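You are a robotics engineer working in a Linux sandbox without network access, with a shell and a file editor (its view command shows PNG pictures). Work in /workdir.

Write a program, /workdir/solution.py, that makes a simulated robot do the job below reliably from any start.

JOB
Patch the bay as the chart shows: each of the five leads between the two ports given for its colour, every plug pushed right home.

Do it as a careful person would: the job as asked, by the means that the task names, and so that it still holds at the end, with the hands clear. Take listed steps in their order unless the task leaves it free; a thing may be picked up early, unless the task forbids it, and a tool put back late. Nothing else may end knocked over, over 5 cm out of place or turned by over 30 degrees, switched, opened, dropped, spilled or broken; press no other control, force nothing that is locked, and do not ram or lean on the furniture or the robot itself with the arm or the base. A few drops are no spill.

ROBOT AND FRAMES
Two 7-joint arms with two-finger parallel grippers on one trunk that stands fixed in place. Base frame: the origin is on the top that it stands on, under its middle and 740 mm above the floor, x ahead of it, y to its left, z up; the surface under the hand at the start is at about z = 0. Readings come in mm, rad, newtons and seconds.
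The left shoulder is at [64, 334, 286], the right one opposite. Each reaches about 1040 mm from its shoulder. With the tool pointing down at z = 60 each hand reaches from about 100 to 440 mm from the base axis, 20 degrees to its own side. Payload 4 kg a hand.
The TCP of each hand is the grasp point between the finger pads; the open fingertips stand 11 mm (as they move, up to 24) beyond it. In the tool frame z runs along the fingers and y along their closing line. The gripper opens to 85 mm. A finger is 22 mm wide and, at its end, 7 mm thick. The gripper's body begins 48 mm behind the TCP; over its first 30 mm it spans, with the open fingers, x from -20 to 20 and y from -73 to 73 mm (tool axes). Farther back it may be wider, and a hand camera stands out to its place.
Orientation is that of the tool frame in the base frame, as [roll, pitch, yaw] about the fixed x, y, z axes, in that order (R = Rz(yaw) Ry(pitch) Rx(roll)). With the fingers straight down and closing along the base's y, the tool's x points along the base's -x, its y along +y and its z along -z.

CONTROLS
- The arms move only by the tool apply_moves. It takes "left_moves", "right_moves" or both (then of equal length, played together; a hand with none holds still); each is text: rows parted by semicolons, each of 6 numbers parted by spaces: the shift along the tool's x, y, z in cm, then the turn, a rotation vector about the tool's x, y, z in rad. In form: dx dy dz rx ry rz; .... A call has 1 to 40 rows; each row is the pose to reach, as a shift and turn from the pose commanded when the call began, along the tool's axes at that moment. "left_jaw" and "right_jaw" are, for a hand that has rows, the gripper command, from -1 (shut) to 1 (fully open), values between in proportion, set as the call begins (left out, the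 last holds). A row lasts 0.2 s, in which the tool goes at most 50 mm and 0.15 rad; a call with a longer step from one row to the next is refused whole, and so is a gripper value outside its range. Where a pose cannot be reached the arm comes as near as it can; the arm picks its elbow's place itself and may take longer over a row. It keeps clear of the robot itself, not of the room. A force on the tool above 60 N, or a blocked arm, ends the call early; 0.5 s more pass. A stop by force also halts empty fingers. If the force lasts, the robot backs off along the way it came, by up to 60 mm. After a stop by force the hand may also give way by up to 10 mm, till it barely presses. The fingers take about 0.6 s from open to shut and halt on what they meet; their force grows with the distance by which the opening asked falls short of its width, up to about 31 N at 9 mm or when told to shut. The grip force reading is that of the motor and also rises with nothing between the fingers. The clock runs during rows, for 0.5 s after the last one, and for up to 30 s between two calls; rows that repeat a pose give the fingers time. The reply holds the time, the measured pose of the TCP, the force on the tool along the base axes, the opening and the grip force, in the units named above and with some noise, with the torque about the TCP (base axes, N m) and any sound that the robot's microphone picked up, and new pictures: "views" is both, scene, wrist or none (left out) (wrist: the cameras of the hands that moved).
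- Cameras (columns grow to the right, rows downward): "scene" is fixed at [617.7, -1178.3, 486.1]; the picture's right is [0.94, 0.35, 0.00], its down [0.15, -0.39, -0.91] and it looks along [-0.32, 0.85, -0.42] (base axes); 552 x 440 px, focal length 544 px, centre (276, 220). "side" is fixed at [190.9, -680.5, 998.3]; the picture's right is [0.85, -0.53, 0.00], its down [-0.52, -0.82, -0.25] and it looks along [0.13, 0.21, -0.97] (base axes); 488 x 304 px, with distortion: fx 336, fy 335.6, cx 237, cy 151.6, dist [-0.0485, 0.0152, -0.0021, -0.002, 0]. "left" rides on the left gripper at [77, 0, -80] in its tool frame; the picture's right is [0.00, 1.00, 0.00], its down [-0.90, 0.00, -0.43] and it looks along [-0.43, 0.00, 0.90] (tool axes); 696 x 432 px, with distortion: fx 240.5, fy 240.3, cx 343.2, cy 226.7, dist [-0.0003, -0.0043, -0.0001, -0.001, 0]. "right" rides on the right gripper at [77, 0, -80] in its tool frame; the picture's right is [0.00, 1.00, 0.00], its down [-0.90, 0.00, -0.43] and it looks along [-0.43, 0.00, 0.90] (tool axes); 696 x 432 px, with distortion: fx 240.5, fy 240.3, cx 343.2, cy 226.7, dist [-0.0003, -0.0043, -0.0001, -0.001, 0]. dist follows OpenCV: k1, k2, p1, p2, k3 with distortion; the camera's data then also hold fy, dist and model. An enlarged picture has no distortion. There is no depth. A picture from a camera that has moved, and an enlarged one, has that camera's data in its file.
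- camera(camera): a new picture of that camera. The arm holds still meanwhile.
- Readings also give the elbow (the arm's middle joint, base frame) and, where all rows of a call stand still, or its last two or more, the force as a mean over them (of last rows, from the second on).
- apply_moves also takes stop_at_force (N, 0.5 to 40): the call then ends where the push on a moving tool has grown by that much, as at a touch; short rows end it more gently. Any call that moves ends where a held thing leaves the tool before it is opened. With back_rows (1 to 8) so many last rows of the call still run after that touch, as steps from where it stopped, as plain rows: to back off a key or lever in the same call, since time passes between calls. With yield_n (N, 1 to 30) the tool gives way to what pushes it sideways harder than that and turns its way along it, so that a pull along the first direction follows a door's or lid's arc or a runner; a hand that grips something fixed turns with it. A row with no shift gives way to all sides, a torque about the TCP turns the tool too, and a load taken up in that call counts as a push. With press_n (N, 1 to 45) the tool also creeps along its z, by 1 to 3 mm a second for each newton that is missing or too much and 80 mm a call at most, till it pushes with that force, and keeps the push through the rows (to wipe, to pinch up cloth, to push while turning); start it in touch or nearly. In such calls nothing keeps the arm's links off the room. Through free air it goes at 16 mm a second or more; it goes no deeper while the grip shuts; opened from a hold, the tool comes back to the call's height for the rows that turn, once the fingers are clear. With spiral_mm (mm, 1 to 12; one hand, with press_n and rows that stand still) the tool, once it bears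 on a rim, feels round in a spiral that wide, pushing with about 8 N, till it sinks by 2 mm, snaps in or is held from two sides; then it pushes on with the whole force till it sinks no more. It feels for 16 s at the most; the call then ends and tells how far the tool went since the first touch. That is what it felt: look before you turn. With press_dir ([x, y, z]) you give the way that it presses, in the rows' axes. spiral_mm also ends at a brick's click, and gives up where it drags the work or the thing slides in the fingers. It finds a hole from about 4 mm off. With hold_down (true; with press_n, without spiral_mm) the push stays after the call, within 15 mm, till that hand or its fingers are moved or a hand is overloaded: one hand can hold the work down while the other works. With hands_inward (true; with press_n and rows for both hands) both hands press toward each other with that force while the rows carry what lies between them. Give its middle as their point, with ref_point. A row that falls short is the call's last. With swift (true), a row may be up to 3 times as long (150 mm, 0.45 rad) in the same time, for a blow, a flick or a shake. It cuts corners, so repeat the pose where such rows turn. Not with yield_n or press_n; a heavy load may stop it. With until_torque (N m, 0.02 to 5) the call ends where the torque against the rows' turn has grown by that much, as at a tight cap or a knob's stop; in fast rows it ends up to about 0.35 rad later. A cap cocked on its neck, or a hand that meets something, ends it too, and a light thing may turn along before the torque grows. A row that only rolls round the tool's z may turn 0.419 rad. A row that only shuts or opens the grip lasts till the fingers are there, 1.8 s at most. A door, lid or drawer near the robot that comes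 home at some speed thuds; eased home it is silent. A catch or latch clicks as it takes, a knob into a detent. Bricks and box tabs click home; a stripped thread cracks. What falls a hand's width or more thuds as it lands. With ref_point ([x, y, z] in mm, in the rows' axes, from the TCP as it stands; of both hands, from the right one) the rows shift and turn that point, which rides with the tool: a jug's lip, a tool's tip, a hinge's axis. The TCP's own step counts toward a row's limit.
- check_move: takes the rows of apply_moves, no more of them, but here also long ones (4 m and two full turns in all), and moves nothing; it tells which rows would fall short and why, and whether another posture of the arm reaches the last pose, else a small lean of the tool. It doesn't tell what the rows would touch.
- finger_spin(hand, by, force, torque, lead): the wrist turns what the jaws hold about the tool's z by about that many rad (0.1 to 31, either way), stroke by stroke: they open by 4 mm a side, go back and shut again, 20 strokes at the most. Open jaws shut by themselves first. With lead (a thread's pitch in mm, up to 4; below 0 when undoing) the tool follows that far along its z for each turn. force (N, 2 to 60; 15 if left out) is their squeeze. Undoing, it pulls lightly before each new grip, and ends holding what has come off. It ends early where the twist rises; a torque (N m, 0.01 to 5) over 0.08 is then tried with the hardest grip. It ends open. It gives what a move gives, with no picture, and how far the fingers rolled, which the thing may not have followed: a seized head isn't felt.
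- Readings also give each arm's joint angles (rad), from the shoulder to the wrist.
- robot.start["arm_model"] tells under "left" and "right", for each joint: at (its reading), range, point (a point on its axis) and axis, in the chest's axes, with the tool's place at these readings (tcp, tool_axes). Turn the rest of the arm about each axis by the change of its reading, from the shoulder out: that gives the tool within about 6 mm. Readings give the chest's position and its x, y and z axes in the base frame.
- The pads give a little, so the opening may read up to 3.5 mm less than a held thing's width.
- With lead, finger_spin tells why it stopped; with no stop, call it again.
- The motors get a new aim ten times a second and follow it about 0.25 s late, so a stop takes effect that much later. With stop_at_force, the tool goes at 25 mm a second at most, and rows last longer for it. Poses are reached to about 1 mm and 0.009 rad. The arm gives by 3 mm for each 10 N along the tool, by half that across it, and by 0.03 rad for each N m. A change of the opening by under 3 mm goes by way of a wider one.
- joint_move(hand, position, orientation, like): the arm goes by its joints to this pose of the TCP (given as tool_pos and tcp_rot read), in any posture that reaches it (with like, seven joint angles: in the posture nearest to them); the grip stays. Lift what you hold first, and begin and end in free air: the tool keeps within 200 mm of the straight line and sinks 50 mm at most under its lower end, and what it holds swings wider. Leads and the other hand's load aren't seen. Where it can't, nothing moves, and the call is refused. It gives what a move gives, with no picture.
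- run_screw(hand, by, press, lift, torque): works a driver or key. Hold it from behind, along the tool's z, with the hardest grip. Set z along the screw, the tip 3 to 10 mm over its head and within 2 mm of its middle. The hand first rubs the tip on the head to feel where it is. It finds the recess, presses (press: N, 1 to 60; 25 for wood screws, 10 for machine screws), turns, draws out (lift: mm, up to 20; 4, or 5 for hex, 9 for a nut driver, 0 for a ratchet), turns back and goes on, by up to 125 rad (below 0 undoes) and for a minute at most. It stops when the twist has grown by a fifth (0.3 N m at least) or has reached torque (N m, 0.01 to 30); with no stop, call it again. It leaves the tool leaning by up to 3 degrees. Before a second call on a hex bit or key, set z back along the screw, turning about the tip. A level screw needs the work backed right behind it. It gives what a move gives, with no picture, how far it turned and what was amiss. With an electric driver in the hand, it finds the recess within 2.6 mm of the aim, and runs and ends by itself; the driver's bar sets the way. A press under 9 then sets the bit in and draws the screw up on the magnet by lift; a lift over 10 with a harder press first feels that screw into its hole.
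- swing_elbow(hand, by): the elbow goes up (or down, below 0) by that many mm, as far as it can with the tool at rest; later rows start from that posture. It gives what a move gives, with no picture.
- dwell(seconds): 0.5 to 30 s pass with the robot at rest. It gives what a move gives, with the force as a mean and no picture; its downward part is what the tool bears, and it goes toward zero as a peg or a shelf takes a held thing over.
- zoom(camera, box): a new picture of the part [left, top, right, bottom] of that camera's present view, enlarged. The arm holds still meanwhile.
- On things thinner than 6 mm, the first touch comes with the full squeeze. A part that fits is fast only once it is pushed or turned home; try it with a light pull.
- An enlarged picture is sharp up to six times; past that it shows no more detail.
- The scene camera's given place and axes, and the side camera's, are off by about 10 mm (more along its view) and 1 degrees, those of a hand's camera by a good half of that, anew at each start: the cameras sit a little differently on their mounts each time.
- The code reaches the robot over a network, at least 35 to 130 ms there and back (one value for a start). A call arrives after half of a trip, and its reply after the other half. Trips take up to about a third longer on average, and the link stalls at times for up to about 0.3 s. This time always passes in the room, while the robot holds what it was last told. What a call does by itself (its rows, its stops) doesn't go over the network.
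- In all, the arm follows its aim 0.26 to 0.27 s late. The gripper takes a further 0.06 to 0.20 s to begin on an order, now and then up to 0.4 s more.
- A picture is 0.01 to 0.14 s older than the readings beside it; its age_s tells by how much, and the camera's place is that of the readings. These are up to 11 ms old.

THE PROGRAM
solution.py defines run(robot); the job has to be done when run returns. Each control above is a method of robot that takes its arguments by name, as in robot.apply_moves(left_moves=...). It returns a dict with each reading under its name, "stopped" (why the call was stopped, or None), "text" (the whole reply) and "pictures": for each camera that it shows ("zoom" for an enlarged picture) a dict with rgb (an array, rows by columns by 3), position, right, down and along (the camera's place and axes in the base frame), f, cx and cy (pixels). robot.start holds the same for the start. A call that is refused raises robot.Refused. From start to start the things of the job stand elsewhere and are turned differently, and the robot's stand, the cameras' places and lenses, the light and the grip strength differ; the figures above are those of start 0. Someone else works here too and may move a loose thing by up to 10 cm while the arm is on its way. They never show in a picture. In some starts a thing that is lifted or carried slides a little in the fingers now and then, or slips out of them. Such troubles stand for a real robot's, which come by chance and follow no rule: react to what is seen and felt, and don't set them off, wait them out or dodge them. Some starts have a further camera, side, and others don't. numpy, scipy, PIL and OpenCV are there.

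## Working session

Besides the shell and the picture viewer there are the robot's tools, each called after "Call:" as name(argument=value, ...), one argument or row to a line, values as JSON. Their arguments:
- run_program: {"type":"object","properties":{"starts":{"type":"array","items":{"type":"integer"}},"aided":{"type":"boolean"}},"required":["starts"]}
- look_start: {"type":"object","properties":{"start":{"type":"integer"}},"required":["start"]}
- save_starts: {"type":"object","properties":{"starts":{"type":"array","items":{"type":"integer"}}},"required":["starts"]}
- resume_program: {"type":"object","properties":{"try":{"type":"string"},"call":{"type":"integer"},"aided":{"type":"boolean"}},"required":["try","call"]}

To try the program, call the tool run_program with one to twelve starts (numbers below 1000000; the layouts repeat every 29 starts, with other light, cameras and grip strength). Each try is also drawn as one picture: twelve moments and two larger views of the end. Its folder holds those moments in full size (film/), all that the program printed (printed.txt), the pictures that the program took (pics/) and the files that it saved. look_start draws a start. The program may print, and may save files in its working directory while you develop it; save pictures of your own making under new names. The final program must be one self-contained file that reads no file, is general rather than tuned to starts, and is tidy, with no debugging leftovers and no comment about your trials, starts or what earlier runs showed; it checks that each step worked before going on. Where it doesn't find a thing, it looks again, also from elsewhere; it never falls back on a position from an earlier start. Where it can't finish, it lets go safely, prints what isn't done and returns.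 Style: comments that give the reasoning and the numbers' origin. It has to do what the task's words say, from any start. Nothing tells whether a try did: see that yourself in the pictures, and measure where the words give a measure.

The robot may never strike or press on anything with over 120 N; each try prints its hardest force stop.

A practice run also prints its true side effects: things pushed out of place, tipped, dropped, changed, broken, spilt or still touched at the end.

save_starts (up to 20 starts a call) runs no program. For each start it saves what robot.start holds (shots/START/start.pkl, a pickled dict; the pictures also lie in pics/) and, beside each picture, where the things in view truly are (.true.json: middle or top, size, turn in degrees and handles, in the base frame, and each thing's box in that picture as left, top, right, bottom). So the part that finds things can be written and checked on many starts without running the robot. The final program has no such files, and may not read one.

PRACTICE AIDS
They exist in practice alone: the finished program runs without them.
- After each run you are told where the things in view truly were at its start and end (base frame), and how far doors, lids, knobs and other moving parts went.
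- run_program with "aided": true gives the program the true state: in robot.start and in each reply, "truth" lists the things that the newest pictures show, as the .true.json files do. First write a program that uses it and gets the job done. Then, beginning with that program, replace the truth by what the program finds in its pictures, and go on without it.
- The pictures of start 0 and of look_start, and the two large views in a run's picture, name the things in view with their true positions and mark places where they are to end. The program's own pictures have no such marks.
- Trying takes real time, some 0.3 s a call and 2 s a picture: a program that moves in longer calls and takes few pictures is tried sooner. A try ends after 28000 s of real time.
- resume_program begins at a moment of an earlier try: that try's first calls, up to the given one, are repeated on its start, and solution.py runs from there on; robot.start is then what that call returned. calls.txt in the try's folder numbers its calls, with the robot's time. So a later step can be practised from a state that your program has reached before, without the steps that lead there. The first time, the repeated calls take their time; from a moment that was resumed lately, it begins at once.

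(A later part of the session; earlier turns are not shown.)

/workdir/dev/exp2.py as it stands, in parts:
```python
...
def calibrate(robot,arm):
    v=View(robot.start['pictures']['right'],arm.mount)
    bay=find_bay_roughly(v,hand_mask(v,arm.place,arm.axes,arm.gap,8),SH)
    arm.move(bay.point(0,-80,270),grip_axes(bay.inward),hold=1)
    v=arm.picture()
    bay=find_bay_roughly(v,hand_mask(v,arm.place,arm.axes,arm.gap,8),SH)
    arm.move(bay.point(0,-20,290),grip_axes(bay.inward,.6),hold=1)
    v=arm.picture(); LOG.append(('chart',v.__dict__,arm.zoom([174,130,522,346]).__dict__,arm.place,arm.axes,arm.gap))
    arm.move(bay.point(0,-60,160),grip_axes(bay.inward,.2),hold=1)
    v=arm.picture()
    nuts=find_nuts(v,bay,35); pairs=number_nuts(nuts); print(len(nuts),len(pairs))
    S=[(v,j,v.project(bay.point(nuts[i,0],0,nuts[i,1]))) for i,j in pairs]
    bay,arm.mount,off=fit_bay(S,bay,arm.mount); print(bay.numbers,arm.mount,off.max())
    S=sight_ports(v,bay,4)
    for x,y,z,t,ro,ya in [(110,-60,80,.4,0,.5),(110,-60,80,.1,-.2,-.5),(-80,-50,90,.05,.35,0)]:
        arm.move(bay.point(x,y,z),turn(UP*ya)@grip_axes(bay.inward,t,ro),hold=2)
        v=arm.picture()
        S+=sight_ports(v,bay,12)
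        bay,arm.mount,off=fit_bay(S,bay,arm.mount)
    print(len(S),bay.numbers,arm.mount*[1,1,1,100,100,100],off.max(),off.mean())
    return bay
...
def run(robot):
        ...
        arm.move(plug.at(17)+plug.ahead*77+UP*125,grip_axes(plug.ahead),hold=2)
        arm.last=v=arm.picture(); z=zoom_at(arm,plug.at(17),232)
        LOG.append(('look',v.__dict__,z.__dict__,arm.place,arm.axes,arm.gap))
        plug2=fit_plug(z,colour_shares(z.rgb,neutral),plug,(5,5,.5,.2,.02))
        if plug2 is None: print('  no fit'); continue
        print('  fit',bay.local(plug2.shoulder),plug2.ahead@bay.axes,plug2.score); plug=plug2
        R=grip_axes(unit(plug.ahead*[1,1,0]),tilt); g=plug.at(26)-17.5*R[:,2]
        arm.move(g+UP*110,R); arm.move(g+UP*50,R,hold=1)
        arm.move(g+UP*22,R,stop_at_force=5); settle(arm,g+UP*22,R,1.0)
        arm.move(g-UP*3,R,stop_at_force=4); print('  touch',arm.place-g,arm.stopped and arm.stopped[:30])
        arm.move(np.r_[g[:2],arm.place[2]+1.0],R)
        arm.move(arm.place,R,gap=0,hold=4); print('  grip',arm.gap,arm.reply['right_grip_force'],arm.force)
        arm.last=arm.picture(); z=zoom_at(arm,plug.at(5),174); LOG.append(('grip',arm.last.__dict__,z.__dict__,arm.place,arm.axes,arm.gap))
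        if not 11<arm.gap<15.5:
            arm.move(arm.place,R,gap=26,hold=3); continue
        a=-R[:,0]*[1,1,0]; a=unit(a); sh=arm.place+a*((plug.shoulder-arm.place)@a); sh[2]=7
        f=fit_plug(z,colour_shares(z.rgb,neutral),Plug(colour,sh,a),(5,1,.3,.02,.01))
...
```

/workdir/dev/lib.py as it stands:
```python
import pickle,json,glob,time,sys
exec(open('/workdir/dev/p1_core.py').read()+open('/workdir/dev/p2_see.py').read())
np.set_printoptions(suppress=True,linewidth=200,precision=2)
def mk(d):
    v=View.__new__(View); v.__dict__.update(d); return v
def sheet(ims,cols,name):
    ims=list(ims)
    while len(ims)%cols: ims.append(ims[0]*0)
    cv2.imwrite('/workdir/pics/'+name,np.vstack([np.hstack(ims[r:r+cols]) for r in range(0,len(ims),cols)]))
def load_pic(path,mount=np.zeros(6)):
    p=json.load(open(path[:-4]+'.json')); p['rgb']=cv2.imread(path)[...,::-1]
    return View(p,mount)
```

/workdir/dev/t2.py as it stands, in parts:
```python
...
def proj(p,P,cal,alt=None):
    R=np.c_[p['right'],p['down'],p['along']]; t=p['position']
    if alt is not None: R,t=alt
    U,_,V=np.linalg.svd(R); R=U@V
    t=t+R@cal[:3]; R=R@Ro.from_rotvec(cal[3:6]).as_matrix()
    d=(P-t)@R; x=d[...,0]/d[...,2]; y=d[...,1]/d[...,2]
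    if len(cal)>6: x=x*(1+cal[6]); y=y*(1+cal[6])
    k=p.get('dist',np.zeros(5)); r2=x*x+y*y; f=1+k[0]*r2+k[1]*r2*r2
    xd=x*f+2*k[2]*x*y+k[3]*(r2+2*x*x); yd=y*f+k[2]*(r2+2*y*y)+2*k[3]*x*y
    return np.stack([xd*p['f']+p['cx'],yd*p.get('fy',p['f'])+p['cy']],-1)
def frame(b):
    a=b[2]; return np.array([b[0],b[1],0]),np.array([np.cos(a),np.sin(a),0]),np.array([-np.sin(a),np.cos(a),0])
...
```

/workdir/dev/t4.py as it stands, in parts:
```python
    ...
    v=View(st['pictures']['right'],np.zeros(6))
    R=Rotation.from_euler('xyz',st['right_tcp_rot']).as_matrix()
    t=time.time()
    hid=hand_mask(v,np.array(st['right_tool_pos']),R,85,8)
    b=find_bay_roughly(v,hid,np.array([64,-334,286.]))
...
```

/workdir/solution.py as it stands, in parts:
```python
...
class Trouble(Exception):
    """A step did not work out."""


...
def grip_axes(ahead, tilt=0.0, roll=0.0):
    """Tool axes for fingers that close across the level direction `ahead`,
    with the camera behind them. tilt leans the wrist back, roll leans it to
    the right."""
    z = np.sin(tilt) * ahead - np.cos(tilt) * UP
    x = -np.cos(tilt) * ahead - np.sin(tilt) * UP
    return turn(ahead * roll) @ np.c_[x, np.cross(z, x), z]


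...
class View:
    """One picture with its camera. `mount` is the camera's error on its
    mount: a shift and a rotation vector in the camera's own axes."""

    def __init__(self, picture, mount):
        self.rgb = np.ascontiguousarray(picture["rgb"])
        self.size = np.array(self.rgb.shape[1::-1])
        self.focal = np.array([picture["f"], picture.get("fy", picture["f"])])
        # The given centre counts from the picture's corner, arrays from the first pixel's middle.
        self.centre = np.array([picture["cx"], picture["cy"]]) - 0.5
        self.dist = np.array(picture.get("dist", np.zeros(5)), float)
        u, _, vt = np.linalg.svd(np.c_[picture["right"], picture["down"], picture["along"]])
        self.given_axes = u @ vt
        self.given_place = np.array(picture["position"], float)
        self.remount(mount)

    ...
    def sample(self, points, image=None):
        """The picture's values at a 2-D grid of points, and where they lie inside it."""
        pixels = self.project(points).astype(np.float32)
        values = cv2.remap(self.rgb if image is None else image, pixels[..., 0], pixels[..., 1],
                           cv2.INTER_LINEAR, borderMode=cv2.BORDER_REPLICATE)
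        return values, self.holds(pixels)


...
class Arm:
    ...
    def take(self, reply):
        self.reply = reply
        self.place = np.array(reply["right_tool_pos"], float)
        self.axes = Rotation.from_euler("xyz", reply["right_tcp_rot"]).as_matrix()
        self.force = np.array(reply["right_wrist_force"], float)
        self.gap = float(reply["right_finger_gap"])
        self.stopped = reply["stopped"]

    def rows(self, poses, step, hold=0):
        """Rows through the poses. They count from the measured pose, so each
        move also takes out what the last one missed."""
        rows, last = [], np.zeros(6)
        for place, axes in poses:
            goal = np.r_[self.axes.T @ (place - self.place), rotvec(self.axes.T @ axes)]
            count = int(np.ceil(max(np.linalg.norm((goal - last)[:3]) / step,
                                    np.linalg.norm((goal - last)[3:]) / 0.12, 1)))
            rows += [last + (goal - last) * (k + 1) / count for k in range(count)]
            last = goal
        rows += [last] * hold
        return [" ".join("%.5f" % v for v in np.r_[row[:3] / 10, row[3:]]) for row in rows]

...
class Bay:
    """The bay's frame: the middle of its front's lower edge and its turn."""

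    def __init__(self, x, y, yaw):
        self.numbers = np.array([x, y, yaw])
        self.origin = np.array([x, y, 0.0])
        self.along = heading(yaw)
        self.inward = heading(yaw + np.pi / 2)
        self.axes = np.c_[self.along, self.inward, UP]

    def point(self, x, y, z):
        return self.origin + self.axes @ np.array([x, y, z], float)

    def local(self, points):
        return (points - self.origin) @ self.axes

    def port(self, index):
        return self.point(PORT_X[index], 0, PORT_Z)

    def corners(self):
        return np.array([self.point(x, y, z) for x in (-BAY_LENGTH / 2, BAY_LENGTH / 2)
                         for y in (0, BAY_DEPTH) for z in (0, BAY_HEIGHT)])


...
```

View /workdir/pics/a.png

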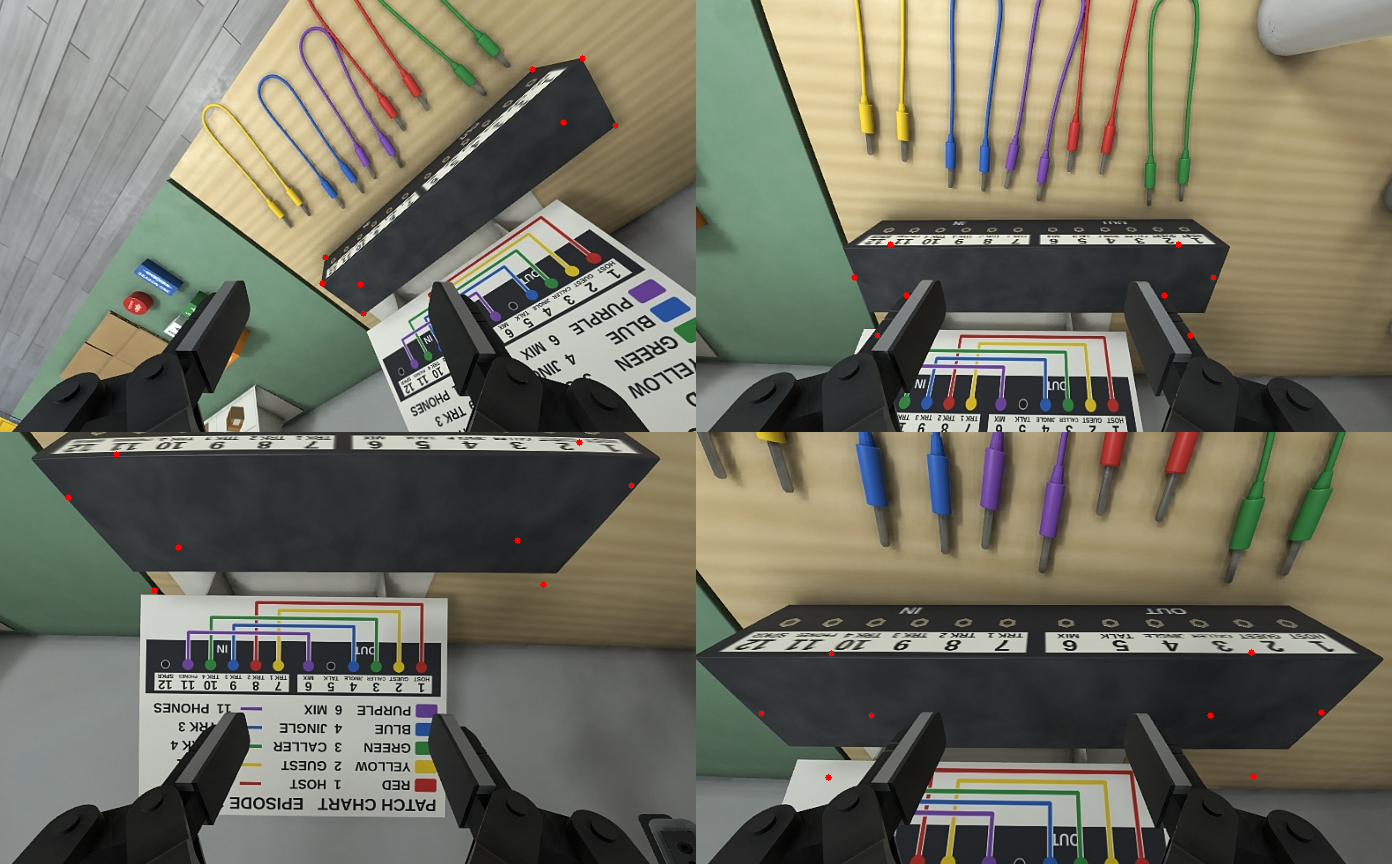

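```bash
cd /workdir; mkdir -p dev/old; cp dev/p1_core.py dev/p2_see.py dev/old/
cat > dev/p1_core.py <<'EOF'
"""Patch the bay as the chart shows, with the right arm and its hand camera.

The camera is first calibrated on the bay's own ports and the chart is read.
Then, plug by plug: survey the table, look closely at the next plug, grip its
barrel (or first tow it out by its cord, if other cords lie over it), carry it
to its port, aim by sight and push until it snaps. Every move near the bay
stops at a light touch, because the bay stands loose and must not be dragged.
Lengths are in mm, angles in rad, forces in N.
"""
import itertools
import re

import cv2
import numpy as np
from scipy.optimize import least_squares
from scipy.spatial.transform import Rotation

UP = np.array([0.0, 0.0, 1.0])

# The bay's sizes, measured in calibrated pictures. Bay coordinates: x along the
# front from port 1 to port 12, y into the bay (0 on the front), z up.
BAY_LENGTH, BAY_DEPTH, BAY_HEIGHT = 483.0, 110.0, 88.0
PORT_X = np.r_[-209.5 + 37.0 * np.arange(6), 24.5 + 37.0 * np.arange(6)]
PORT_Z = 40.0
NUT_FLATS, NUT_HOLE = 13.4, 7.6
LABEL_X, LABEL_Z = (7.0, 227.0), (54.5, 83.5)  # the two white strips over the ports

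# The arm. Its elbow cannot fold so far that the wrist comes within 243 mm of the shoulder.
SHOULDER = np.array([64.0, -334.0, 286.0])
WRIST_TO_TCP, WRIST_NEAREST = 309.5, 252.0
SAFE_Z = 125.0  # a TCP this high keeps the fingertips 13 mm over the bay


class Trouble(Exception):
    """A step did not work out."""


def unit(v):
    return v / np.linalg.norm(v)


def level(v):
    return unit(v * [1, 1, 0])


def turn(rotvec):
    return Rotation.from_rotvec(rotvec).as_matrix()


def rotvec(matrix):
    return Rotation.from_matrix(matrix).as_rotvec()


def heading(angle):
    return np.array([np.cos(angle), np.sin(angle), 0.0])


def angle_between(a, b):
    """The turn about the vertical from a to b."""
    return np.arctan2(np.cross(a, b)[2], a[:2] @ b[:2])


def grip_axes(ahead, tilt=0.0, roll=0.0):
    """Tool axes for fingers that close across the level direction `ahead`,
    with the camera behind them. tilt leans the wrist back, roll leans it to
    the right."""
    z = np.sin(tilt) * ahead - np.cos(tilt) * UP
    x = -np.cos(tilt) * ahead - np.sin(tilt) * UP
    return turn(ahead * roll) @ np.c_[x, np.cross(z, x), z]


# ---------------------------------------------------------------- pictures

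class View:
    """One picture with its camera. `mount` is the camera's error on its
    mount: a shift and a rotation vector in the camera's own axes."""

    def __init__(self, picture, mount):
        self.rgb = np.ascontiguousarray(picture["rgb"])
        self.size = np.array(self.rgb.shape[1::-1])
        self.focal = np.array([picture["f"], picture.get("fy", picture["f"])])
        # The given centre counts from the picture's corner, arrays from the first pixel's middle.
        self.centre = np.array([picture["cx"], picture["cy"]]) - 0.5
        self.dist = np.array(picture.get("dist", np.zeros(5)), float)
        u, _, vt = np.linalg.svd(np.c_[picture["right"], picture["down"], picture["along"]])
        self.given_axes = u @ vt
        self.given_place = np.array(picture["position"], float)
        self.remount(mount)

    def remount(self, mount):
        self.place = self.given_place + self.given_axes @ mount[:3]
        self.axes = self.given_axes @ turn(mount[3:])

    def project(self, points):
        d = (points - self.place) @ self.axes
        depth = np.maximum(d[..., 2], 1e-3)
        x, y = d[..., 0] / depth, d[..., 1] / depth
        if self.dist.any():
            k1, k2, p1, p2 = self.dist[:4]
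            r2 = np.minimum(x * x + y * y, 4.0)  # the lens model only holds within the picture
            radial = 1 + k1 * r2 + k2 * r2 * r2
            x, y = (x * radial + 2 * p1 * x * y + p2 * (r2 + 2 * x * x),
                    y * radial + p1 * (r2 + 2 * y * y) + 2 * p2 * x * y)
        return np.clip(np.stack([x, y], -1) * self.focal + self.centre, -1e4, 1e4)

    def holds(self, pixels, margin=1.0):
        return np.all((pixels >= margin) & (pixels <= self.size - 1 - margin), -1)

    def sample(self, points, image=None):
        """The picture's values at a 2-D grid of points, and where they lie inside it."""
        pixels = self.project(points).astype(np.float32)
        values = cv2.remap(self.rgb if image is None else image, pixels[..., 0], pixels[..., 1],
                           cv2.INTER_LINEAR, borderMode=cv2.BORDER_REPLICATE)
        return values, self.holds(pixels)

    def outline(self, points):
        """The pixels that the convex body with these corners covers."""
        mask = np.zeros(self.rgb.shape[:2], np.uint8)
        cv2.fillConvexPoly(mask, cv2.convexHull(np.round(self.project(points) * 4).astype(np.int32)), 1, shift=2)
        return mask > 0


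def grid(origin, across, along, xs, ys):
    return origin + np.asarray(xs)[None, :, None] * across + np.asarray(ys)[:, None, None] * along


# --------------------------------------------------------------------- arm

def fingertip(gap):
    """How far the fingertips stand beyond the TCP: 11 mm when open, 24 when shut."""
    return 11 + 13 * np.sqrt(max(1 - (gap / 86) ** 2, 0))


def wrist_distance(place, axes):
    return np.linalg.norm(place - WRIST_TO_TCP * axes[:, 2] - SHOULDER)


def winding(place, axes):
    """The hand's heading, counted counter-clockwise from the arm's own. The last
    joint allows about -0.2 to 5.4."""
    return (angle_between(place - WRIST_TO_TCP * axes[:, 2] - SHOULDER, -axes[:, 0]) + 0.6) % (2 * np.pi) - 0.6


def eased(place, axes):
    """The same pose, leant away from the shoulder as far as the elbow needs."""
    away = turn(np.cross(UP, level(place - SHOULDER)) * 0.02)
    while wrist_distance(place, axes) < WRIST_NEAREST:
        axes = away @ axes
    return place, axes


class Arm:
    """An arm, moved to poses (place, axes) in the base frame."""

    def __init__(self, robot, side):
        self.robot, self.side = robot, side
        self.mount = np.zeros(6)
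        self.take(robot.start)
        self.first = (self.view, self.place, self.axes)

    def take(self, reply):
        self.place = np.array(reply[self.side + "_tool_pos"], float)
        self.axes = Rotation.from_euler("xyz", reply[self.side + "_tcp_rot"]).as_matrix()
        self.force = np.array(reply[self.side + "_wrist_force"], float)
        self.gap = float(reply[self.side + "_finger_gap"])
        self.stopped = reply["stopped"]
        self.snapped = bool(re.search(r"heard:.*snap", reply["text"]))
        picture = (reply.get("pictures") or {}).get(self.side)
        self.view = View(picture, self.mount) if picture else None

    def rows(self, poses, step, hold=0):
        """Rows through the poses. They count from the measured pose, so each
        move also takes out what the last one missed."""
        rows, last = [], np.zeros(6)
        for place, axes in poses:
            goal = np.r_[self.axes.T @ (place - self.place), rotvec(self.axes.T @ axes)]
            count = int(np.ceil(max(np.linalg.norm((goal - last)[:3]) / step,
                                    np.linalg.norm((goal - last)[3:]) / 0.12, 1)))
            rows += [last + (goal - last) * (k + 1) / count for k in range(count)]
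            last = goal
        return [" ".join("%.5f" % v for v in np.r_[row[:3] / 10, row[3:]]) for row in rows + [last] * hold]

    def follow(self, poses, guard=None, hold=0, gap=None, look=False, **options):
        """Go through the poses; with a guard, slowly and only until the push has
        grown by so many N. Returns whether the move ran to its end."""
        if guard is not None:
            options["stop_at_force"] = float(guard)
        if gap is not None:
            options[self.side + "_jaw"] = float(np.clip(gap / 42.5 - 1, -1, 1))
        if look:
            options["views"] = "wrist"
        step = 40 if guard is None else 20
        rows = self.rows(poses, step, max(hold, look))  # a picture needs the arm at rest
        if len(rows) > 40:
            raise Trouble("a move is too long for one call")
        self.take(self.robot.apply_moves(**{self.side + "_moves": ";".join(rows)}, **options))
        return not self.stopped

    def go(self, poses, **options):
        """Follow the poses, and insist on getting there."""
        if not self.follow(poses, **options):
            raise Trouble("the hand met something on its way")
        place, axes = poses[-1]
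        if np.linalg.norm(self.place - place) > 6 or np.linalg.norm(rotvec(self.axes.T @ axes)) > 0.06:
            raise Trouble("the arm fell short of a pose")

    def set_gap(self, gap):
        self.follow([(self.place, self.axes)], gap=gap, hold=3)

    def rise(self):
        if self.place[2] < SAFE_Z - 3:
            self.follow([eased(np.r_[self.place[:2], SAFE_Z], self.axes)])

    def hover(self, place, axes, **options):
        """Go to a pose over the top of everything, turning the way that the last joint allows."""
        self.rise()
        swing = winding(place, axes) - winding(self.place, self.axes)
        for _ in range(int(abs(swing) / 2)):
            self.follow([eased((self.place + place) / 2, turn(UP * np.sign(swing) * 1.8) @ self.axes)])
        self.go([(place, axes)], **options)

    def reaches(self, poses):
        """Whether the robot says that it could go through these poses from here."""
        swing = winding(*poses[0]) - winding(self.place, self.axes)
        vias = [eased((self.place + poses[0][0]) / 2, turn(UP * swing * share) @ self.axes) for share in (0.3, 0.6)]
        rows, last = [], np.zeros(3)
        for place, axes in vias * bool(abs(swing) > 2) + poses:
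            spin = rotvec(self.axes.T @ axes)
            if np.linalg.norm(spin - last) > np.pi:  # the same turn, counted the other way round
                spin -= 2 * np.pi * unit(spin)
            rows.append(" ".join("%.5f" % v for v in np.r_[self.axes.T @ (place - self.place) / 10, spin]))
            last = spin
        return "short" not in self.robot.check_move(**{self.side + "_moves": ";".join(rows)})["text"]

    def zoom(self, point, times):
        """An enlarged picture round a point."""
        view, place, axes = self.first  # the camera rides on the hand, so any picture tells where a point shows
        view.remount(self.mount)
        half = view.size / times / 2
        middle = np.clip(view.project(place + axes @ self.axes.T @ (point - self.place)), half, view.size - half)
        box = [int(v) for v in np.r_[middle - half, middle + half]]
        return View(self.robot.zoom(camera=self.side, box=box)["pictures"]["zoom"], self.mount)

    def shown(self, view, slack):
        """Where the hand itself may show in its picture: the pads, their links
        and the body, as slices (half width in x, y from, y to, z) grown by `slack`."""
        mask = np.zeros(view.rgb.shape[:2], bool)
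        tip, half = fingertip(self.gap), self.gap / 2
        for side in (-1, 1):
            for slices in ([(11, half, half + 14, tip), (11, half, half + 14, tip - 38)],
                           [(19, half - 1, half + 20, tip - 36), (19, 5, 73, -55), (19, half, half + 32, tip - 45)],
                           [(30, 0, 40, -50), (38, 0, 73, -72)]):
                box = [(x * (width + slack), side * y, z + slack) for width, inner, outer, z in slices
                       for x in (-1, 1) for y in (inner - slack, outer + slack)]
                mask |= view.outline(self.place + np.array(box) @ self.axes.T)
        return mask


# --------------------------------------------------------------------- bay

class Bay:
    """The bay's frame: the middle of its front's lower edge and its turn."""

    def __init__(self, x, y, yaw):
        self.numbers = np.array([x, y, yaw])
        self.origin = np.array([x, y, 0.0])
        self.along = heading(yaw)
        self.inward = heading(yaw + np.pi / 2)
        self.axes = np.c_[self.along, self.inward, UP]

    def point(self, x, y, z):
        return self.origin + self.axes @ np.array([x, y, z], float)

    def local(self, points):
        return (points - self.origin) @ self.axes

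    def port(self, index):
        return self.point(PORT_X[index], 0, PORT_Z)

    def corners(self):
        return np.array([self.point(x, y, z) for x in (-BAY_LENGTH / 2, BAY_LENGTH / 2)
                         for y in (0, BAY_DEPTH) for z in (0, BAY_HEIGHT)])

    def moved_from(self, other):
        return np.linalg.norm(self.corners() - other.corners(), axis=1).max()


def darkness(view, hidden):
    """1 where a picture with the bay in it is as black as the bay, -1 where it is not, 0 where hidden."""
    light = np.log(cv2.GaussianBlur(view.rgb.max(2).astype(np.float32), (0, 0), 1.0) + 4)
    black, usual = np.percentile(light[~hidden], [4, 60])
    return np.clip((black + 0.45 * (usual - black) - light) * 5, -1, 1).astype(np.float32) * ~hidden


def fit_outline(view, dark, bay):
    """Shift the bay until its outline covers the most black and its labels the
    least. Returns it, or None if what it then covers is not the bay."""
    def parts(trial):
        labels = np.zeros(dark.shape, bool)
        if trial.local(view.place)[1] < 0:
            for side in (-1, 1):
                labels |= view.outline(np.array([trial.point(side * x, 0, z) for x in LABEL_X for z in LABEL_Z]))
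        return dark[view.outline(trial.corners()) & ~labels], dark[labels]

    def score(trial):
        box, labels = parts(trial)
        return box.sum() - labels.sum()

    best = score(bay)
    for size in (16, 8, 4, 2, 1):
        changes = np.array([[*bay.along[:2], 0], [*bay.inward[:2], 0], [0, 0, 2 / BAY_LENGTH]]) * size
        for _ in range(10):
            trials = [Bay(*(bay.numbers + sign * change)) for change in changes for sign in (-1, 1)]
            scores = [score(trial) for trial in trials]
            if max(scores) <= best:
                break
            best, bay = max(scores), trials[int(np.argmax(scores))]
    box = parts(bay)[0]
    return bay if np.sum(box > 0) > max(3000, 2 * np.sum(box < 0)) else None


def find_bay(view, hidden):
    """The black box of the bay's size anywhere in a picture from above, or None."""
    dark = darkness(view, hidden)
    # A bar of the bay's size is turned in steps over a 5 mm map at two thirds of the bay's height.
    steps = np.arange(-700, 700, 5.0)
    middle = np.r_[view.place[:2], 60.0]
    plan, inside = view.sample(grid(middle, heading(0), heading(np.pi / 2), steps, steps), dark)
    plan[~inside] = 0
    x, y = np.meshgrid(np.arange(-56, 57) * 5.0, np.arange(-56, 57) * 5.0)
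    best = (-np.inf,)
    for yaw in np.radians(np.arange(0, 180, 6)):
        beyond = np.maximum(np.abs(x * np.cos(yaw) + y * np.sin(yaw)) - BAY_LENGTH / 2,
                            np.abs(y * np.cos(yaw) - x * np.sin(yaw)) - BAY_DEPTH / 2)
        bar = (beyond < 0) - 0.7 * ((beyond > 15) & (beyond < 40))
        _, score, _, spot = cv2.minMaxLoc(cv2.filter2D(plan, -1, bar.astype(np.float32)))
        best = max(best, (score, yaw, spot))
    _, yaw, spot = best
    centre = middle + np.r_[steps[spot[0]], steps[spot[1]], 0]
    if heading(yaw + np.pi / 2) @ (centre - SHOULDER) < 0:  # the front is the side towards the arm
        yaw -= np.pi
    # The bar only covers the black top, which seems to lie further back than it does.
    front = centre - heading(yaw + np.pi / 2) * (BAY_DEPTH / 2 + 25)
    return fit_outline(view, dark, Bay(*front[:2], yaw))


def find_nuts(view, bay, reach, ports=(0, 11)):
    """Centres of the hexagon nuts within `reach` of a stretch of the port row
    (as bay x, bay z, match), from the picture laid flat on the bay's front."""
    cell = 0.33
    xs = np.arange(PORT_X[ports[0]] - reach - 12, PORT_X[ports[-1]] + reach + 12, cell)
    zs = np.arange(PORT_Z - reach - 12, PORT_Z + reach + 12, cell)
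    front, inside = view.sample(grid(bay.origin, bay.along, UP, xs, zs), view.rgb.astype(np.float32).mean(2))
    half = int(10 / cell)
    x, z = np.meshgrid(np.arange(-half, half + 1) * cell, np.arange(-half, half + 1) * cell)
    flat = np.max([np.abs(x * np.cos(a) + z * np.sin(a)) for a in np.radians([0, 60, 120])], 0)
    nut = np.clip((NUT_FLATS / 2 - flat) / cell + 0.5, 0, 1)
    nut *= np.clip((np.hypot(x, z) - NUT_HOLE / 2) / cell + 0.5, 0, 1)
    match = cv2.matchTemplate(front, cv2.GaussianBlur(nut.astype(np.float32), (0, 0), 0.6 / cell), cv2.TM_CCOEFF_NORMED)
    whole = cv2.erode(inside.astype(np.uint8), np.ones((2 * half + 1,) * 2, np.uint8))[half:-half, half:-half] > 0
    peaks = (match == cv2.dilate(match, np.ones((31, 31), np.uint8))) & (match > 0.6) & whole
    nuts = []
    for row, col in np.argwhere(peaks[1:-1, 1:-1]) + 1:
        offsets = [0.5 * (a - c) / min(a - 2 * b + c, -1e-9)
                   for a, b, c in (match[row, col - 1:col + 2], match[row - 1:row + 2, col])]
        nuts.append((xs[col + half] + offsets[0] * cell, zs[row + half] + offsets[1] * cell, match[row, col]))
    return np.array(nuts).reshape(-1, 3)


def number_ports(view, bay):
    """Sightings (view, port, pixel) of the ports where the bay is only roughly
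    known: the wider gap between ports 6 and 7 and the row's ends tell which is which."""
    nuts = find_nuts(view, bay, 35)
    nuts = nuts[nuts[:, 2] > 0.78]  # a nut matches with about 0.95, the printed O of "OUT" with 0.73
    best = (0, [])
    for first, index, scale in itertools.product(nuts, range(len(PORT_X)), np.arange(0.85, 1.16, 0.02)):
        off = np.abs(nuts[:, 0, None] - first[0] - (PORT_X - PORT_X[index]) * scale)
        near = (off.min(1) < 5) & (np.abs(nuts[:, 1] - first[1]) < 4 + 0.06 * np.abs(nuts[:, 0] - first[0]))
        best = max(best, (np.sum(6 - off.min(1)[near]), list(zip(np.flatnonzero(near), off.argmin(1)[near]))))
    return [(view, port, view.project(bay.point(nuts[k, 0], 0, nuts[k, 1]))) for k, port in best[1]]


def sight_ports(view, bay, reach):
    """Sightings of the ports whose nuts show clearly within `reach` of their expected places."""
    sightings = []
    for x, z, match in find_nuts(view, bay, reach):
        port = int(np.argmin(np.abs(PORT_X - x)))
        if match > 0.86 and np.hypot(x - PORT_X[port], z - PORT_Z) < reach:
            sightings.append((view, port, view.project(bay.point(x, 0, z))))
    return sightings


def fit_bay(sightings, bay, mount, free_mount):
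    """The bay's pose, and if free the camera's mounting error, that best explain
    the sightings. Returns both and the mean miss in mm."""
    views = list({id(view): view for view, _, _ in sightings}.values())
    groups = [(view, np.array([i for v, i, _ in sightings if v is view]),
               np.array([p for v, _, p in sightings if v is view])) for view in views]

    def misses(numbers):
        trial, out = Bay(*numbers[:3]), []
        for view, indices, pixels in groups:
            view.remount(numbers[3:] if free_mount else mount)
            ports = trial.origin + PORT_X[indices, None] * trial.along + PORT_Z * UP
            depth = np.clip((ports - view.place) @ view.axes[:, 2], 50, 400)
            out.append((view.project(ports) - pixels) * depth[:, None] / view.focal)
        # The mount is good to some 6 mm and 0.6 degrees, a sighting to 0.15 mm.
        return np.r_[np.concatenate(out).ravel(), numbers[3:] / np.repeat([6.0, 0.01], 3) * 0.15]

    fit = least_squares(misses, np.r_[bay.numbers, mount], loss="soft_l1", f_scale=0.3,
                        x_scale=[1, 1, 0.005, 1, 1, 1, 0.005, 0.005, 0.005])
    miss = np.linalg.norm(misses(fit.x)[:-6].reshape(-1, 2), axis=1).mean()
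    return Bay(*fit.x[:3]), (fit.x[3:] if free_mount else mount), miss
EOF
cat > dev/p2_see.py <<'EOF'


# ----------------------------------------------------------------- colours

COLOURS = ("red", "yellow", "green", "blue", "purple")
# Each colour as (log R/G, log B/G), counted from midway between the table top
# and neutral grey, so that the lamp's colour and strength drop out.
HUES = np.array([[1.17, -0.03], [0.10, -1.29], [-0.86, -0.57], [-0.68, 0.77], [0.39, 0.88]], np.float32)
TABLE_TO_MIDWAY = np.array([-0.06, 0.165], np.float32)
COLOURED = 0.42  # share of the full colour from which a pixel counts; greys and tables stay under 0.3


def chroma(rgb):
    logs = np.log(cv2.GaussianBlur(rgb.astype(np.float32), (0, 0), 0.6) + 7)  # the offset quiets the grain in the dark
    return logs[..., [0, 2]] - logs[..., 1:2]


def find_neutral(view, bay):
    """The colour midway between grey and the table top, which fills most of the space before the bay."""
    rgb, inside = view.sample(grid(bay.origin, bay.along, bay.inward, np.arange(-200, 200, 4), np.arange(-200, -20, 4)))
    return np.median(chroma(rgb)[inside], 0) + TABLE_TO_MIDWAY


def colour_shares(rgb, neutral):
    """For each pixel and lead colour, how much of that colour it shows (0 to about 1)."""
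    offset = chroma(rgb) - neutral
    along = offset @ (HUES / np.linalg.norm(HUES, axis=1, keepdims=True)).T
    shares = along / np.linalg.norm(HUES, axis=1)
    return np.where(along >= along.max(-1, keepdims=True), shares, 0).astype(np.float32)


def colour_labels(shares):
    return np.where(shares.max(-1) > COLOURED, shares.argmax(-1), -1)


def disc(radius):
    return cv2.getStructuringElement(cv2.MORPH_ELLIPSE, (2 * radius + 1,) * 2)


# ------------------------------------------------------------------- chart

def read_chart(view, neutral, rightwards):
    """The two ports of each colour, from the chart's drawing of the bay, where
    each plug is a coloured dot on the row of ports. Returns None if unclear."""
    labels = colour_labels(colour_shares(view.rgb, neutral))
    dots = []
    for colour in range(len(COLOURS)):
        # A dot is a thick spot: it is the widest place of the line that ends in it.
        width = cv2.GaussianBlur(cv2.distanceTransform((labels == colour).astype(np.uint8), cv2.DIST_L2, 5), (0, 0), 1)
        peaks = (width == cv2.dilate(width, disc(12))) & (width > 4.5)
        for blob in cv2.connectedComponentsWithStats(cv2.dilate(peaks.astype(np.uint8), disc(6)))[3][1:]:
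            dots.append((*blob, colour))
    dots = np.array(dots).reshape(-1, 3)
    for a, b in itertools.combinations(dots[:, :2], 2):
        length = np.linalg.norm(b - a)
        along = (b - a) * np.sign((b - a) @ rightwards) / max(length, 1)
        row = dots[np.abs((dots[:, :2] - a) @ [along[1], -along[0]]) < 0.012 * length]
        if sorted(row[:, 2]) != sorted(2 * list(range(len(COLOURS)))):
            continue
        row = row[np.argsort(row[:, :2] @ along)]
        places = row[:, :2] @ along / length
        # The drawing is spaced as the bay is, with its wider gap after port 6; a parabola allows for perspective.
        fits = sorted((np.polyfit(PORT_X[list(ports)], places, 2, full=True)[1][0], ports)
                      for ports in itertools.combinations(range(len(PORT_X)), len(row)))
        if fits[0][0] < 0.25 * fits[1][0]:
            return {colour: [port for port, dot in zip(fits[0][1], row) if dot[2] == colour]
                    for colour in range(len(COLOURS))}
    return None


# ------------------------------------------------------------------- plugs

# A lead's sizes, measured in calibrated pictures. Places along a plug count backwards
# from its shoulder, the barrel's front, which meets the nut when the plug is home.
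PIN, BARREL, TAIL, CORD = 30.0, 34.0, 10.0, 370.0
PIN_RADIUS, BARREL_RADIUS = 3.2, 7.0


class Plug:
    def __init__(self, colour, shoulder, ahead, score=0.0):
        self.colour, self.shoulder, self.ahead, self.score = colour, shoulder, ahead, score
        self.side = unit(np.cross(ahead, UP))
        self.top = np.cross(self.side, ahead)

    def at(self, back):
        return self.shoulder - np.multiply.outer(back, self.ahead)

    def rings(self, *sections):
        """Points round the axis, for sections given as (place along it, radius)."""
        angles = np.linspace(0, 2 * np.pi, 36, endpoint=False)
        circle = np.outer(np.cos(angles), self.side) + np.outer(np.sin(angles), self.top)
        return np.concatenate([self.at(back) + radius * circle for back, radius in sections])

    def shown(self, view, slack):
        radius = BARREL_RADIUS + slack
        return view.outline(self.rings((-slack, radius), (BARREL + slack, radius), (BARREL + TAIL, 3 + slack)))


class Plan:
    """A picture laid flat at the height of a lying plug's axis: a map in bay
    coordinates with 1 mm to a pixel. A close look only counts near its middle,
    where raised cords still show in their true places; `around` fills in the rest."""
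    CORNER, SIZE = np.array([-450, -380]), (850, 500)

    def __init__(self, view, bay, neutral, hidden, around=None):
        self.bay = bay
        self.points = grid(bay.origin + BARREL_RADIUS * UP, bay.along, bay.inward,
                           self.CORNER[0] + np.arange(self.SIZE[0]), self.CORNER[1] + np.arange(self.SIZE[1]))
        self.rgb, self.known = view.sample(self.points)
        self.known &= view.sample(self.points, hidden.astype(np.uint8))[0] == 0
        self.light = np.log(self.rgb.max(2).astype(np.float32) + 7)
        if around is not None:
            self.known &= np.linalg.norm((self.points - view.place)[..., :2], axis=2) < 130
            self.rgb[~self.known] = around.rgb[~self.known]
            self.light[~self.known] = around.light[~self.known]
            self.known |= around.known
        self.shares = colour_shares(self.rgb, neutral) * self.known[..., None]
        self.labels = colour_labels(self.shares)
        wood = np.linalg.norm(chroma(self.rgb) - neutral + TABLE_TO_MIDWAY, axis=2) < 0.22
        self.off_table = cv2.morphologyEx((~wood & (self.labels < 0)).astype(np.uint8), cv2.MORPH_OPEN, disc(9)) > 0

    def pixels(self, points):
        return np.round(self.bay.local(points)[..., :2] - self.CORNER).astype(np.int32)

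    def read(self, image, points):
        col, row = np.moveaxis(self.pixels(points), -1, 0)
        return image[np.clip(row, 0, image.shape[0] - 1), np.clip(col, 0, image.shape[1] - 1)]

    def stroke(self, points, radius):
        """The pixels within `radius` of the line through the points."""
        mask = np.zeros(self.known.shape, np.uint8)
        return cv2.polylines(mask, [self.pixels(points)], False, 1, int(2 * radius)) > 0

    def presence(self, colour):
        """1 where the colour shows, 0 where it does not, and a half where it could be hidden."""
        present = np.clip((self.shares[..., colour] - COLOURED) * 4 + 0.5, 0, 1)
        present[~self.known | ((self.labels >= 0) & (self.labels != colour))] = 0.5
        return present


def spots(backs, sides):
    return np.array(list(itertools.product(backs, sides)), float)


# Spots of a lying plug's picture, as (back from the shoulder, sideways), with the weight of its colour there.
PLUG_PATTERN = [(spots(np.linspace(2, 32, 11), (-5, -2.5, 0, 2.5, 5)), 1.0),
                (spots((36, 38, 40, 42), (-1.5, 0, 1.5)), 0.25),
                (spots((46, 49, 52), (0,)), 0.1),
                (spots((-4, -7, -10), (-4, -1.5, 0, 1.5, 4)), -0.35),
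                (spots(np.linspace(2, 32, 6), (-10.5, 10.5)), -0.3),
                (spots((39, 42), (-7, 7)), -0.15)]
PIN_SPOTS = spots(np.linspace(-27, -8, 6), (-1, 1))
BESIDE_PIN = spots(np.linspace(-27, -8, 6), (-9, 9))


def find_plugs(plan, colour, count):
    """Up to `count` plugs of a colour that lie on the table, the clearest first.
    A free plug scores about 1.5, one under other cords about 1."""
    present = plan.presence(colour)
    thick = cv2.blur((plan.labels == colour).astype(np.float32), (11, 11)) > 0.58  # a cord fills at most half
    middles = plan.points[thick]
    middles = middles[::len(middles) // 1500 + 1]
    if not len(middles) or not count:
        return []
    angles = np.radians(np.arange(0, 360, 6))
    scores = np.zeros((len(middles), len(angles)))
    for k, angle in enumerate(angles):
        def mean(image, where):
            offsets = np.outer(BARREL / 2 - where[:, 0], heading(angle)) + np.outer(where[:, 1], heading(angle - np.pi / 2))
            return plan.read(image, middles[:, None] + offsets).mean(1)
        scores[:, k] = sum(weight * mean(present, where) for where, weight in PLUG_PATTERN)
        scores[:, k] += 0.15 * np.clip((mean(plan.light, BESIDE_PIN) - mean(plan.light, PIN_SPOTS)) / 0.3, -1, 1)
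    plugs = []
    while len(plugs) < count and scores.max() > 0.8:
        i, k = np.unravel_index(scores.argmax(), scores.shape)
        ahead = heading(angles[k])
        plugs.append(Plug(colour, middles[i] + ahead * BARREL / 2, ahead, scores[i, k]))
        offsets = middles - middles[i]
        scores[(np.abs(offsets @ ahead) < BARREL * 0.7) & (np.abs(offsets @ plugs[-1].side) < 11)] = 0
    return plugs


STRIDE = 4


def trace_cord(plan, plug):
    """Points along a lead, STRIDE apart, from a plug's shoulder back for as far
    as its cord can be followed, up to half of its length."""
    present = cv2.GaussianBlur(plan.presence(plug.colour), (0, 0), 1.2)
    way = -level(plug.ahead)
    points = [plug.shoulder + way * back for back in np.arange(0, BARREL + TAIL + 1, STRIDE)]
    bends = np.linspace(-0.6, 0.6, 25)
    while len(points) * STRIDE < CORD / 2 + BARREL:
        ways = heading(0)[None] * 0 + np.array([turn(UP * bend) @ way for bend in bends])
        seen = plan.read(present, points[-1] + ways[:, None] * np.array([3, 6, 9, 12])[:, None]).mean(1)
        best = np.argmax(seen - 0.5 * bends ** 2)  # the cord is stiff, so where it is hidden it goes straight on
        if seen[best] < 0.3:
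            break
        way = ways[best]
        points.append(points[-1] + way * STRIDE)
    return np.array(points)


def outline_edges(view, shares, foreign, plug, reach):
    """Where the barrel's colour ends in the picture, searched up to `reach` across
    its expected outline. Returns the outline's points in the plug's own axes, their
    outward normals in the picture, the edge pixels found and the pixels to a mm."""
    points = plug.rings((0, BARREL_RADIUS - 0.5), (0.8, BARREL_RADIUS), (BARREL - 0.8, BARREL_RADIUS),
                        (BARREL, BARREL_RADIUS - 0.5))
    pixels = view.project(points)
    corners = cv2.convexHull(pixels.astype(np.float32), returnPoints=False)[:, 0]
    per_mm = view.focal[0] / ((plug.at(BARREL / 2) - view.place) @ view.axes[:, 2])
    rim, normals = [], []
    for a, b in zip(corners, np.roll(corners, -1)):
        edge = pixels[b] - pixels[a]
        length = np.linalg.norm(edge) / per_mm
        if length < 0.3:
            continue
        normal = unit(np.array([edge[1], -edge[0]]))
        normal *= np.sign(normal @ (pixels[a] - pixels.mean(0)))
        count = int(np.ceil(length / 1.5))
        rim += [points[a] + (points[b] - points[a]) * (k + 0.5) / count for k in range(count)]
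        normals += [normal] * count
    rim, normals = np.array(rim), np.array(normals)
    steps = np.arange(-reach - 1, reach + 1, 0.1)
    lines = (view.project(rim)[:, None] + normals[:, None] * steps[:, None] * per_mm).astype(np.float32)
    own, spoilt = (cv2.remap(image, lines[..., 0], lines[..., 1], cv2.INTER_LINEAR) for image in (shares, foreign))
    keep, found = [], []
    for k, profile in enumerate(own):
        half = 0.5 * (np.percentile(profile, 90) + max(np.percentile(profile, 10), 0.1))
        falls = np.flatnonzero((profile[:-1] >= half) & (profile[1:] < half))
        if profile.max() < COLOURED + 0.1 or profile[-5:].mean() > COLOURED or not len(falls):
            continue
        i = falls[np.argmin(np.abs(steps[falls]))]
        if spoilt[k, max(i - 10, 0):i + 12].max() < 0.3 and view.holds(lines[k, i], 3):
            share = (profile[i] - half) / (profile[i] - profile[i + 1])
            keep.append(k)
            found.append(lines[k, i] + share * (lines[k, i + 1] - lines[k, i]))
    rim = (rim[keep] - plug.shoulder) @ np.c_[plug.ahead, plug.side, plug.top]
    return rim, normals[keep], np.array(found).reshape(-1, 2), per_mm


def fit_outline_of_plug(view, shares, foreign, guess, freedom):
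    def moved(change):  # turns are about the barrel's middle
        ahead = turn(guess.top * change[3] + guess.side * change[4]) @ guess.ahead
        middle = guess.at(BARREL / 2) + np.c_[guess.ahead, guess.side, guess.top] @ change[:3]
        return Plug(guess.colour, middle + ahead * BARREL / 2, ahead)

    def misses(trial):
        plug = moved(trial)
        points = plug.shoulder + rim @ np.array([plug.ahead, plug.side, plug.top])
        off = np.sum((found - view.project(points)) * normals, 1) / per_mm - trial[5]
        return np.r_[off / np.sqrt(1 + np.abs(off) / (0.15 * reach)), trial / np.r_[freedom, 0.3] * 0.3]

    change = np.zeros(6)  # the sixth number: how far the blur puts every edge outside the outline
    for reach in (3.5, 2.0, 1.2):
        rim, normals, found, per_mm = outline_edges(view, shares, foreign, moved(change), reach)
        if len(rim) < 15:
            return Plug(guess.colour, guess.shoulder, guess.ahead)
        change = least_squares(misses, change, x_scale=[1, 1, 1, 0.03, 0.03, 1]).x
    plug = moved(change)
    agree = np.abs(misses(change)[:-6]) < 0.3
    # A whole outline has about 75 points. Only those round the barrel's ends fix it lengthwise.
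    at_ends = np.sum(agree & (np.abs(rim[:, 0] + BARREL / 2) > BARREL / 2 - 1))
    plug.score = agree.sum() / 75 * min(0.5 + at_ends / 16, 1)
    return plug


def fit_plug(view, neutral, guesses, freedom):
    """Fit a barrel's outline to the picture, from one guess after the other until
    it fits well. `freedom` tells how far a guess may be off: ahead, sideways, up,
    turn and pitch. The plug's score is the share of its outline that agrees."""
    shares = colour_shares(view.rgb, neutral)
    labels = colour_labels(shares)
    colour = guesses[0].colour
    own, foreign = np.ascontiguousarray(shares[..., colour]), ((labels >= 0) & (labels != colour)).astype(np.float32)
    fits = []
    for guess in guesses:
        fits.append(fit_outline_of_plug(view, own, foreign, guess, freedom))
        if fits[-1].score > 0.75:
            break
    return max(fits, key=lambda plug: plug.score)
EOF
sed -i 's/ways = heading(0)\[None\] \* 0 + np.array/ways = np.array/' dev/p2_see.py
cat > dev/t9.py <<'EOF'
exec(open('/workdir/dev/lib.py').read())
class R0: pass
def fake(place,axes,gap):
    a=Arm.__new__(Arm); a.place,a.axes,a.gap=place,axes,gap; return a
errs=[]
for s in range(29):
    r=R0(); r.start=pickle.load(open(f'shots/{s}/start.pkl','rb')); arm=Arm(r,'right')
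    t=time.time(); bay=find_bay(arm.view,arm.shown(arm.view,8)); t=time.time()-t
    tr=[x for f in glob.glob(f'shots/{s}/pics/*.true.json') for x in json.load(open(f))['things'] if x['name']=='patch bay'][0]
    print(s,bay and ((bay.point(0,55,44)-tr['centre'])@bay.axes)[:2],bay and round(np.degrees(bay.numbers[2])-tr['yaw'],1),round(t,2),end=' | ')
print()
def toolpose(v):
    C=np.c_[[0,1,0],[-.903,0,-.43],[-.43,0,.903]]
    R=v.given_axes@C.T
    return v.given_place-R@[77,0,-80],R
for n in ('000','002','008'):
    v=load_pic(f'runs/006_start15/pics/{n}_right.png'); p,R=toolpose(v)
    bay=find_bay(v,fake(p,R,85).shown(v,8)); print(n,bay and bay.point(0,55,44))
    if n=='002': ne=find_neutral(v,bay); b15=bay
z=load_pic('runs/006_start15/pics/006_zoom.png'); print(read_chart(z,ne,np.array([-1.,0])))
L,bn,m,neutral=pickle.load(open('runs/006_start14/log.pkl','rb')); B=Bay(*bn)
for tag,v,z,p,R,g in L:
    if tag=='chart': print(read_chart(mk(z),neutral,np.array([-1.,0])))
    if tag=='survey':
        v=mk(v); t=time.time(); b=fit_outline(v,darkness(v,fake(p,R,g).shown(v,3)),B); print(b and (B.local(b.origin)[:2],round(b.moved_from(B),1)),round(time.time()-t,2))
EOF
python dev/t9.py
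```

```text
0 [ 2.24 -5.07] 0.3 0.26 | Traceback (most recent call last):
  File "/workdir/dev/t9.py", line 9, in <module>
    tr=[x for f in glob.glob(f'shots/{s}/pics/*.true.json') for x in json.load(open(f))['things'] if x['name']=='patch bay'][0]
       ~~~~~~~~~~~~~~~~~~~~~~~~~~~~~~~~~~~~~~~~~~~~~~~~~~~~~~~~~~~~~~~~~~~~~~~~~~~~~~~~~~~~~~~~~~~~~~~~~~~~~~~~~~~~~~~~~~~~~^^^
IndexError: list index out of range
```

```bash
cd /workdir; wc -l dev/p1_core.py dev/p2_see.py; sed -i "s/if x\['name'\]=='patch bay'\]\[0\]/if x['name']=='patch bay']; tr=tr[0] if tr else dict(centre=[0,0,0],yaw=0)/" dev/t9.py; python dev/t9.py
```

```text
  413 dev/p1_core.py
  282 dev/p2_see.py
  695 total
0 [ 2.24 -5.07] 0.3 0.2 | 1 [564.22 127.46] -45.9 0.19 | 2 [555.31 124.54] -43.9 0.18 | 3 [ 9.1  -4.91] -0.0 0.19 | 4 [546.62 127.22] -43.7 0.21 | 5 [625.89 109.5 ] -42.9 0.18 | 6 [568.72  95.06] -42.2 0.19 | 7 [559.11 138.17] -44.9 0.19 | 8 [544.65 135.47] -45.6 0.2 | 9 [588.97 134.67] -46.1 0.18 | 10 [547.3  102.02] -43.9 0.17 | 11 [575.92  71.41] -40.1 0.19 | 12 [8.59 6.5 ] 0.1 0.2 | 13 [608.59 168.14] -48.0 0.19 | 14 [ 4.95 -0.63] 0.0 0.18 | 15 [-4.38  2.67] -0.9 0.21 | 16 [555.22 114.11] -42.5 0.23 | 17 [589.29 115.11] -43.4 0.2 | 18 [551.   130.54] -45.2 0.21 | 19 [567.01 137.28] -45.3 0.23 | 20 [569.63 114.94] -44.2 0.2 | 21 [531.82 128.55] -45.1 0.23 | 22 [13.68 -0.14] 1.1 0.18 | 23 [574.71 170.52] -49.2 0.21 | 24 [537.27 157.99] -48.0 0.18 | 25 [-4.05  0.75] 0.3 0.19 | 26 [541.71 159.91] -47.1 0.2 | 27 [ 8.52 -0.9 ] 0.2 0.2 | 28 [-214.59   -7.67] -0.8 0.19 | 
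000 [ 487.7  -304.04   44.  ]
002 [ 489.85 -307.64   44.  ]
008 [ 491.33 -308.62   44.  ]
{0: [0, 7], 1: [1, 6], 2: [2, 9], 3: [3, 8], 4: [5, 10]}
{0: [0, 7], 1: [1, 6], 2: [2, 9], 3: [3, 8], 4: [5, 10]}
(array([-1., -0.]), np.float64(1.0)) 0.04
(array([-1.,  0.]), np.float64(1.0)) 0.04
(array([-2.,  0.]), np.float64(2.0)) 0.04
(array([-1., -0.]), np.float64(1.0)) 0.04
(array([-2.,  0.]), np.float64(2.0)) 0.04
(array([-1.,  0.]), np.float64(1.0)) 0.04
(array([-1.,  1.]), np.float64(1.4)) 0.04
(array([0., 0.]), np.float64(1.1)) 0.04
(array([-1., -0.]), np.float64(1.0)) 0.03
(array([-1., -0.]), np.float64(1.0)) 0.03
None 0.08
```

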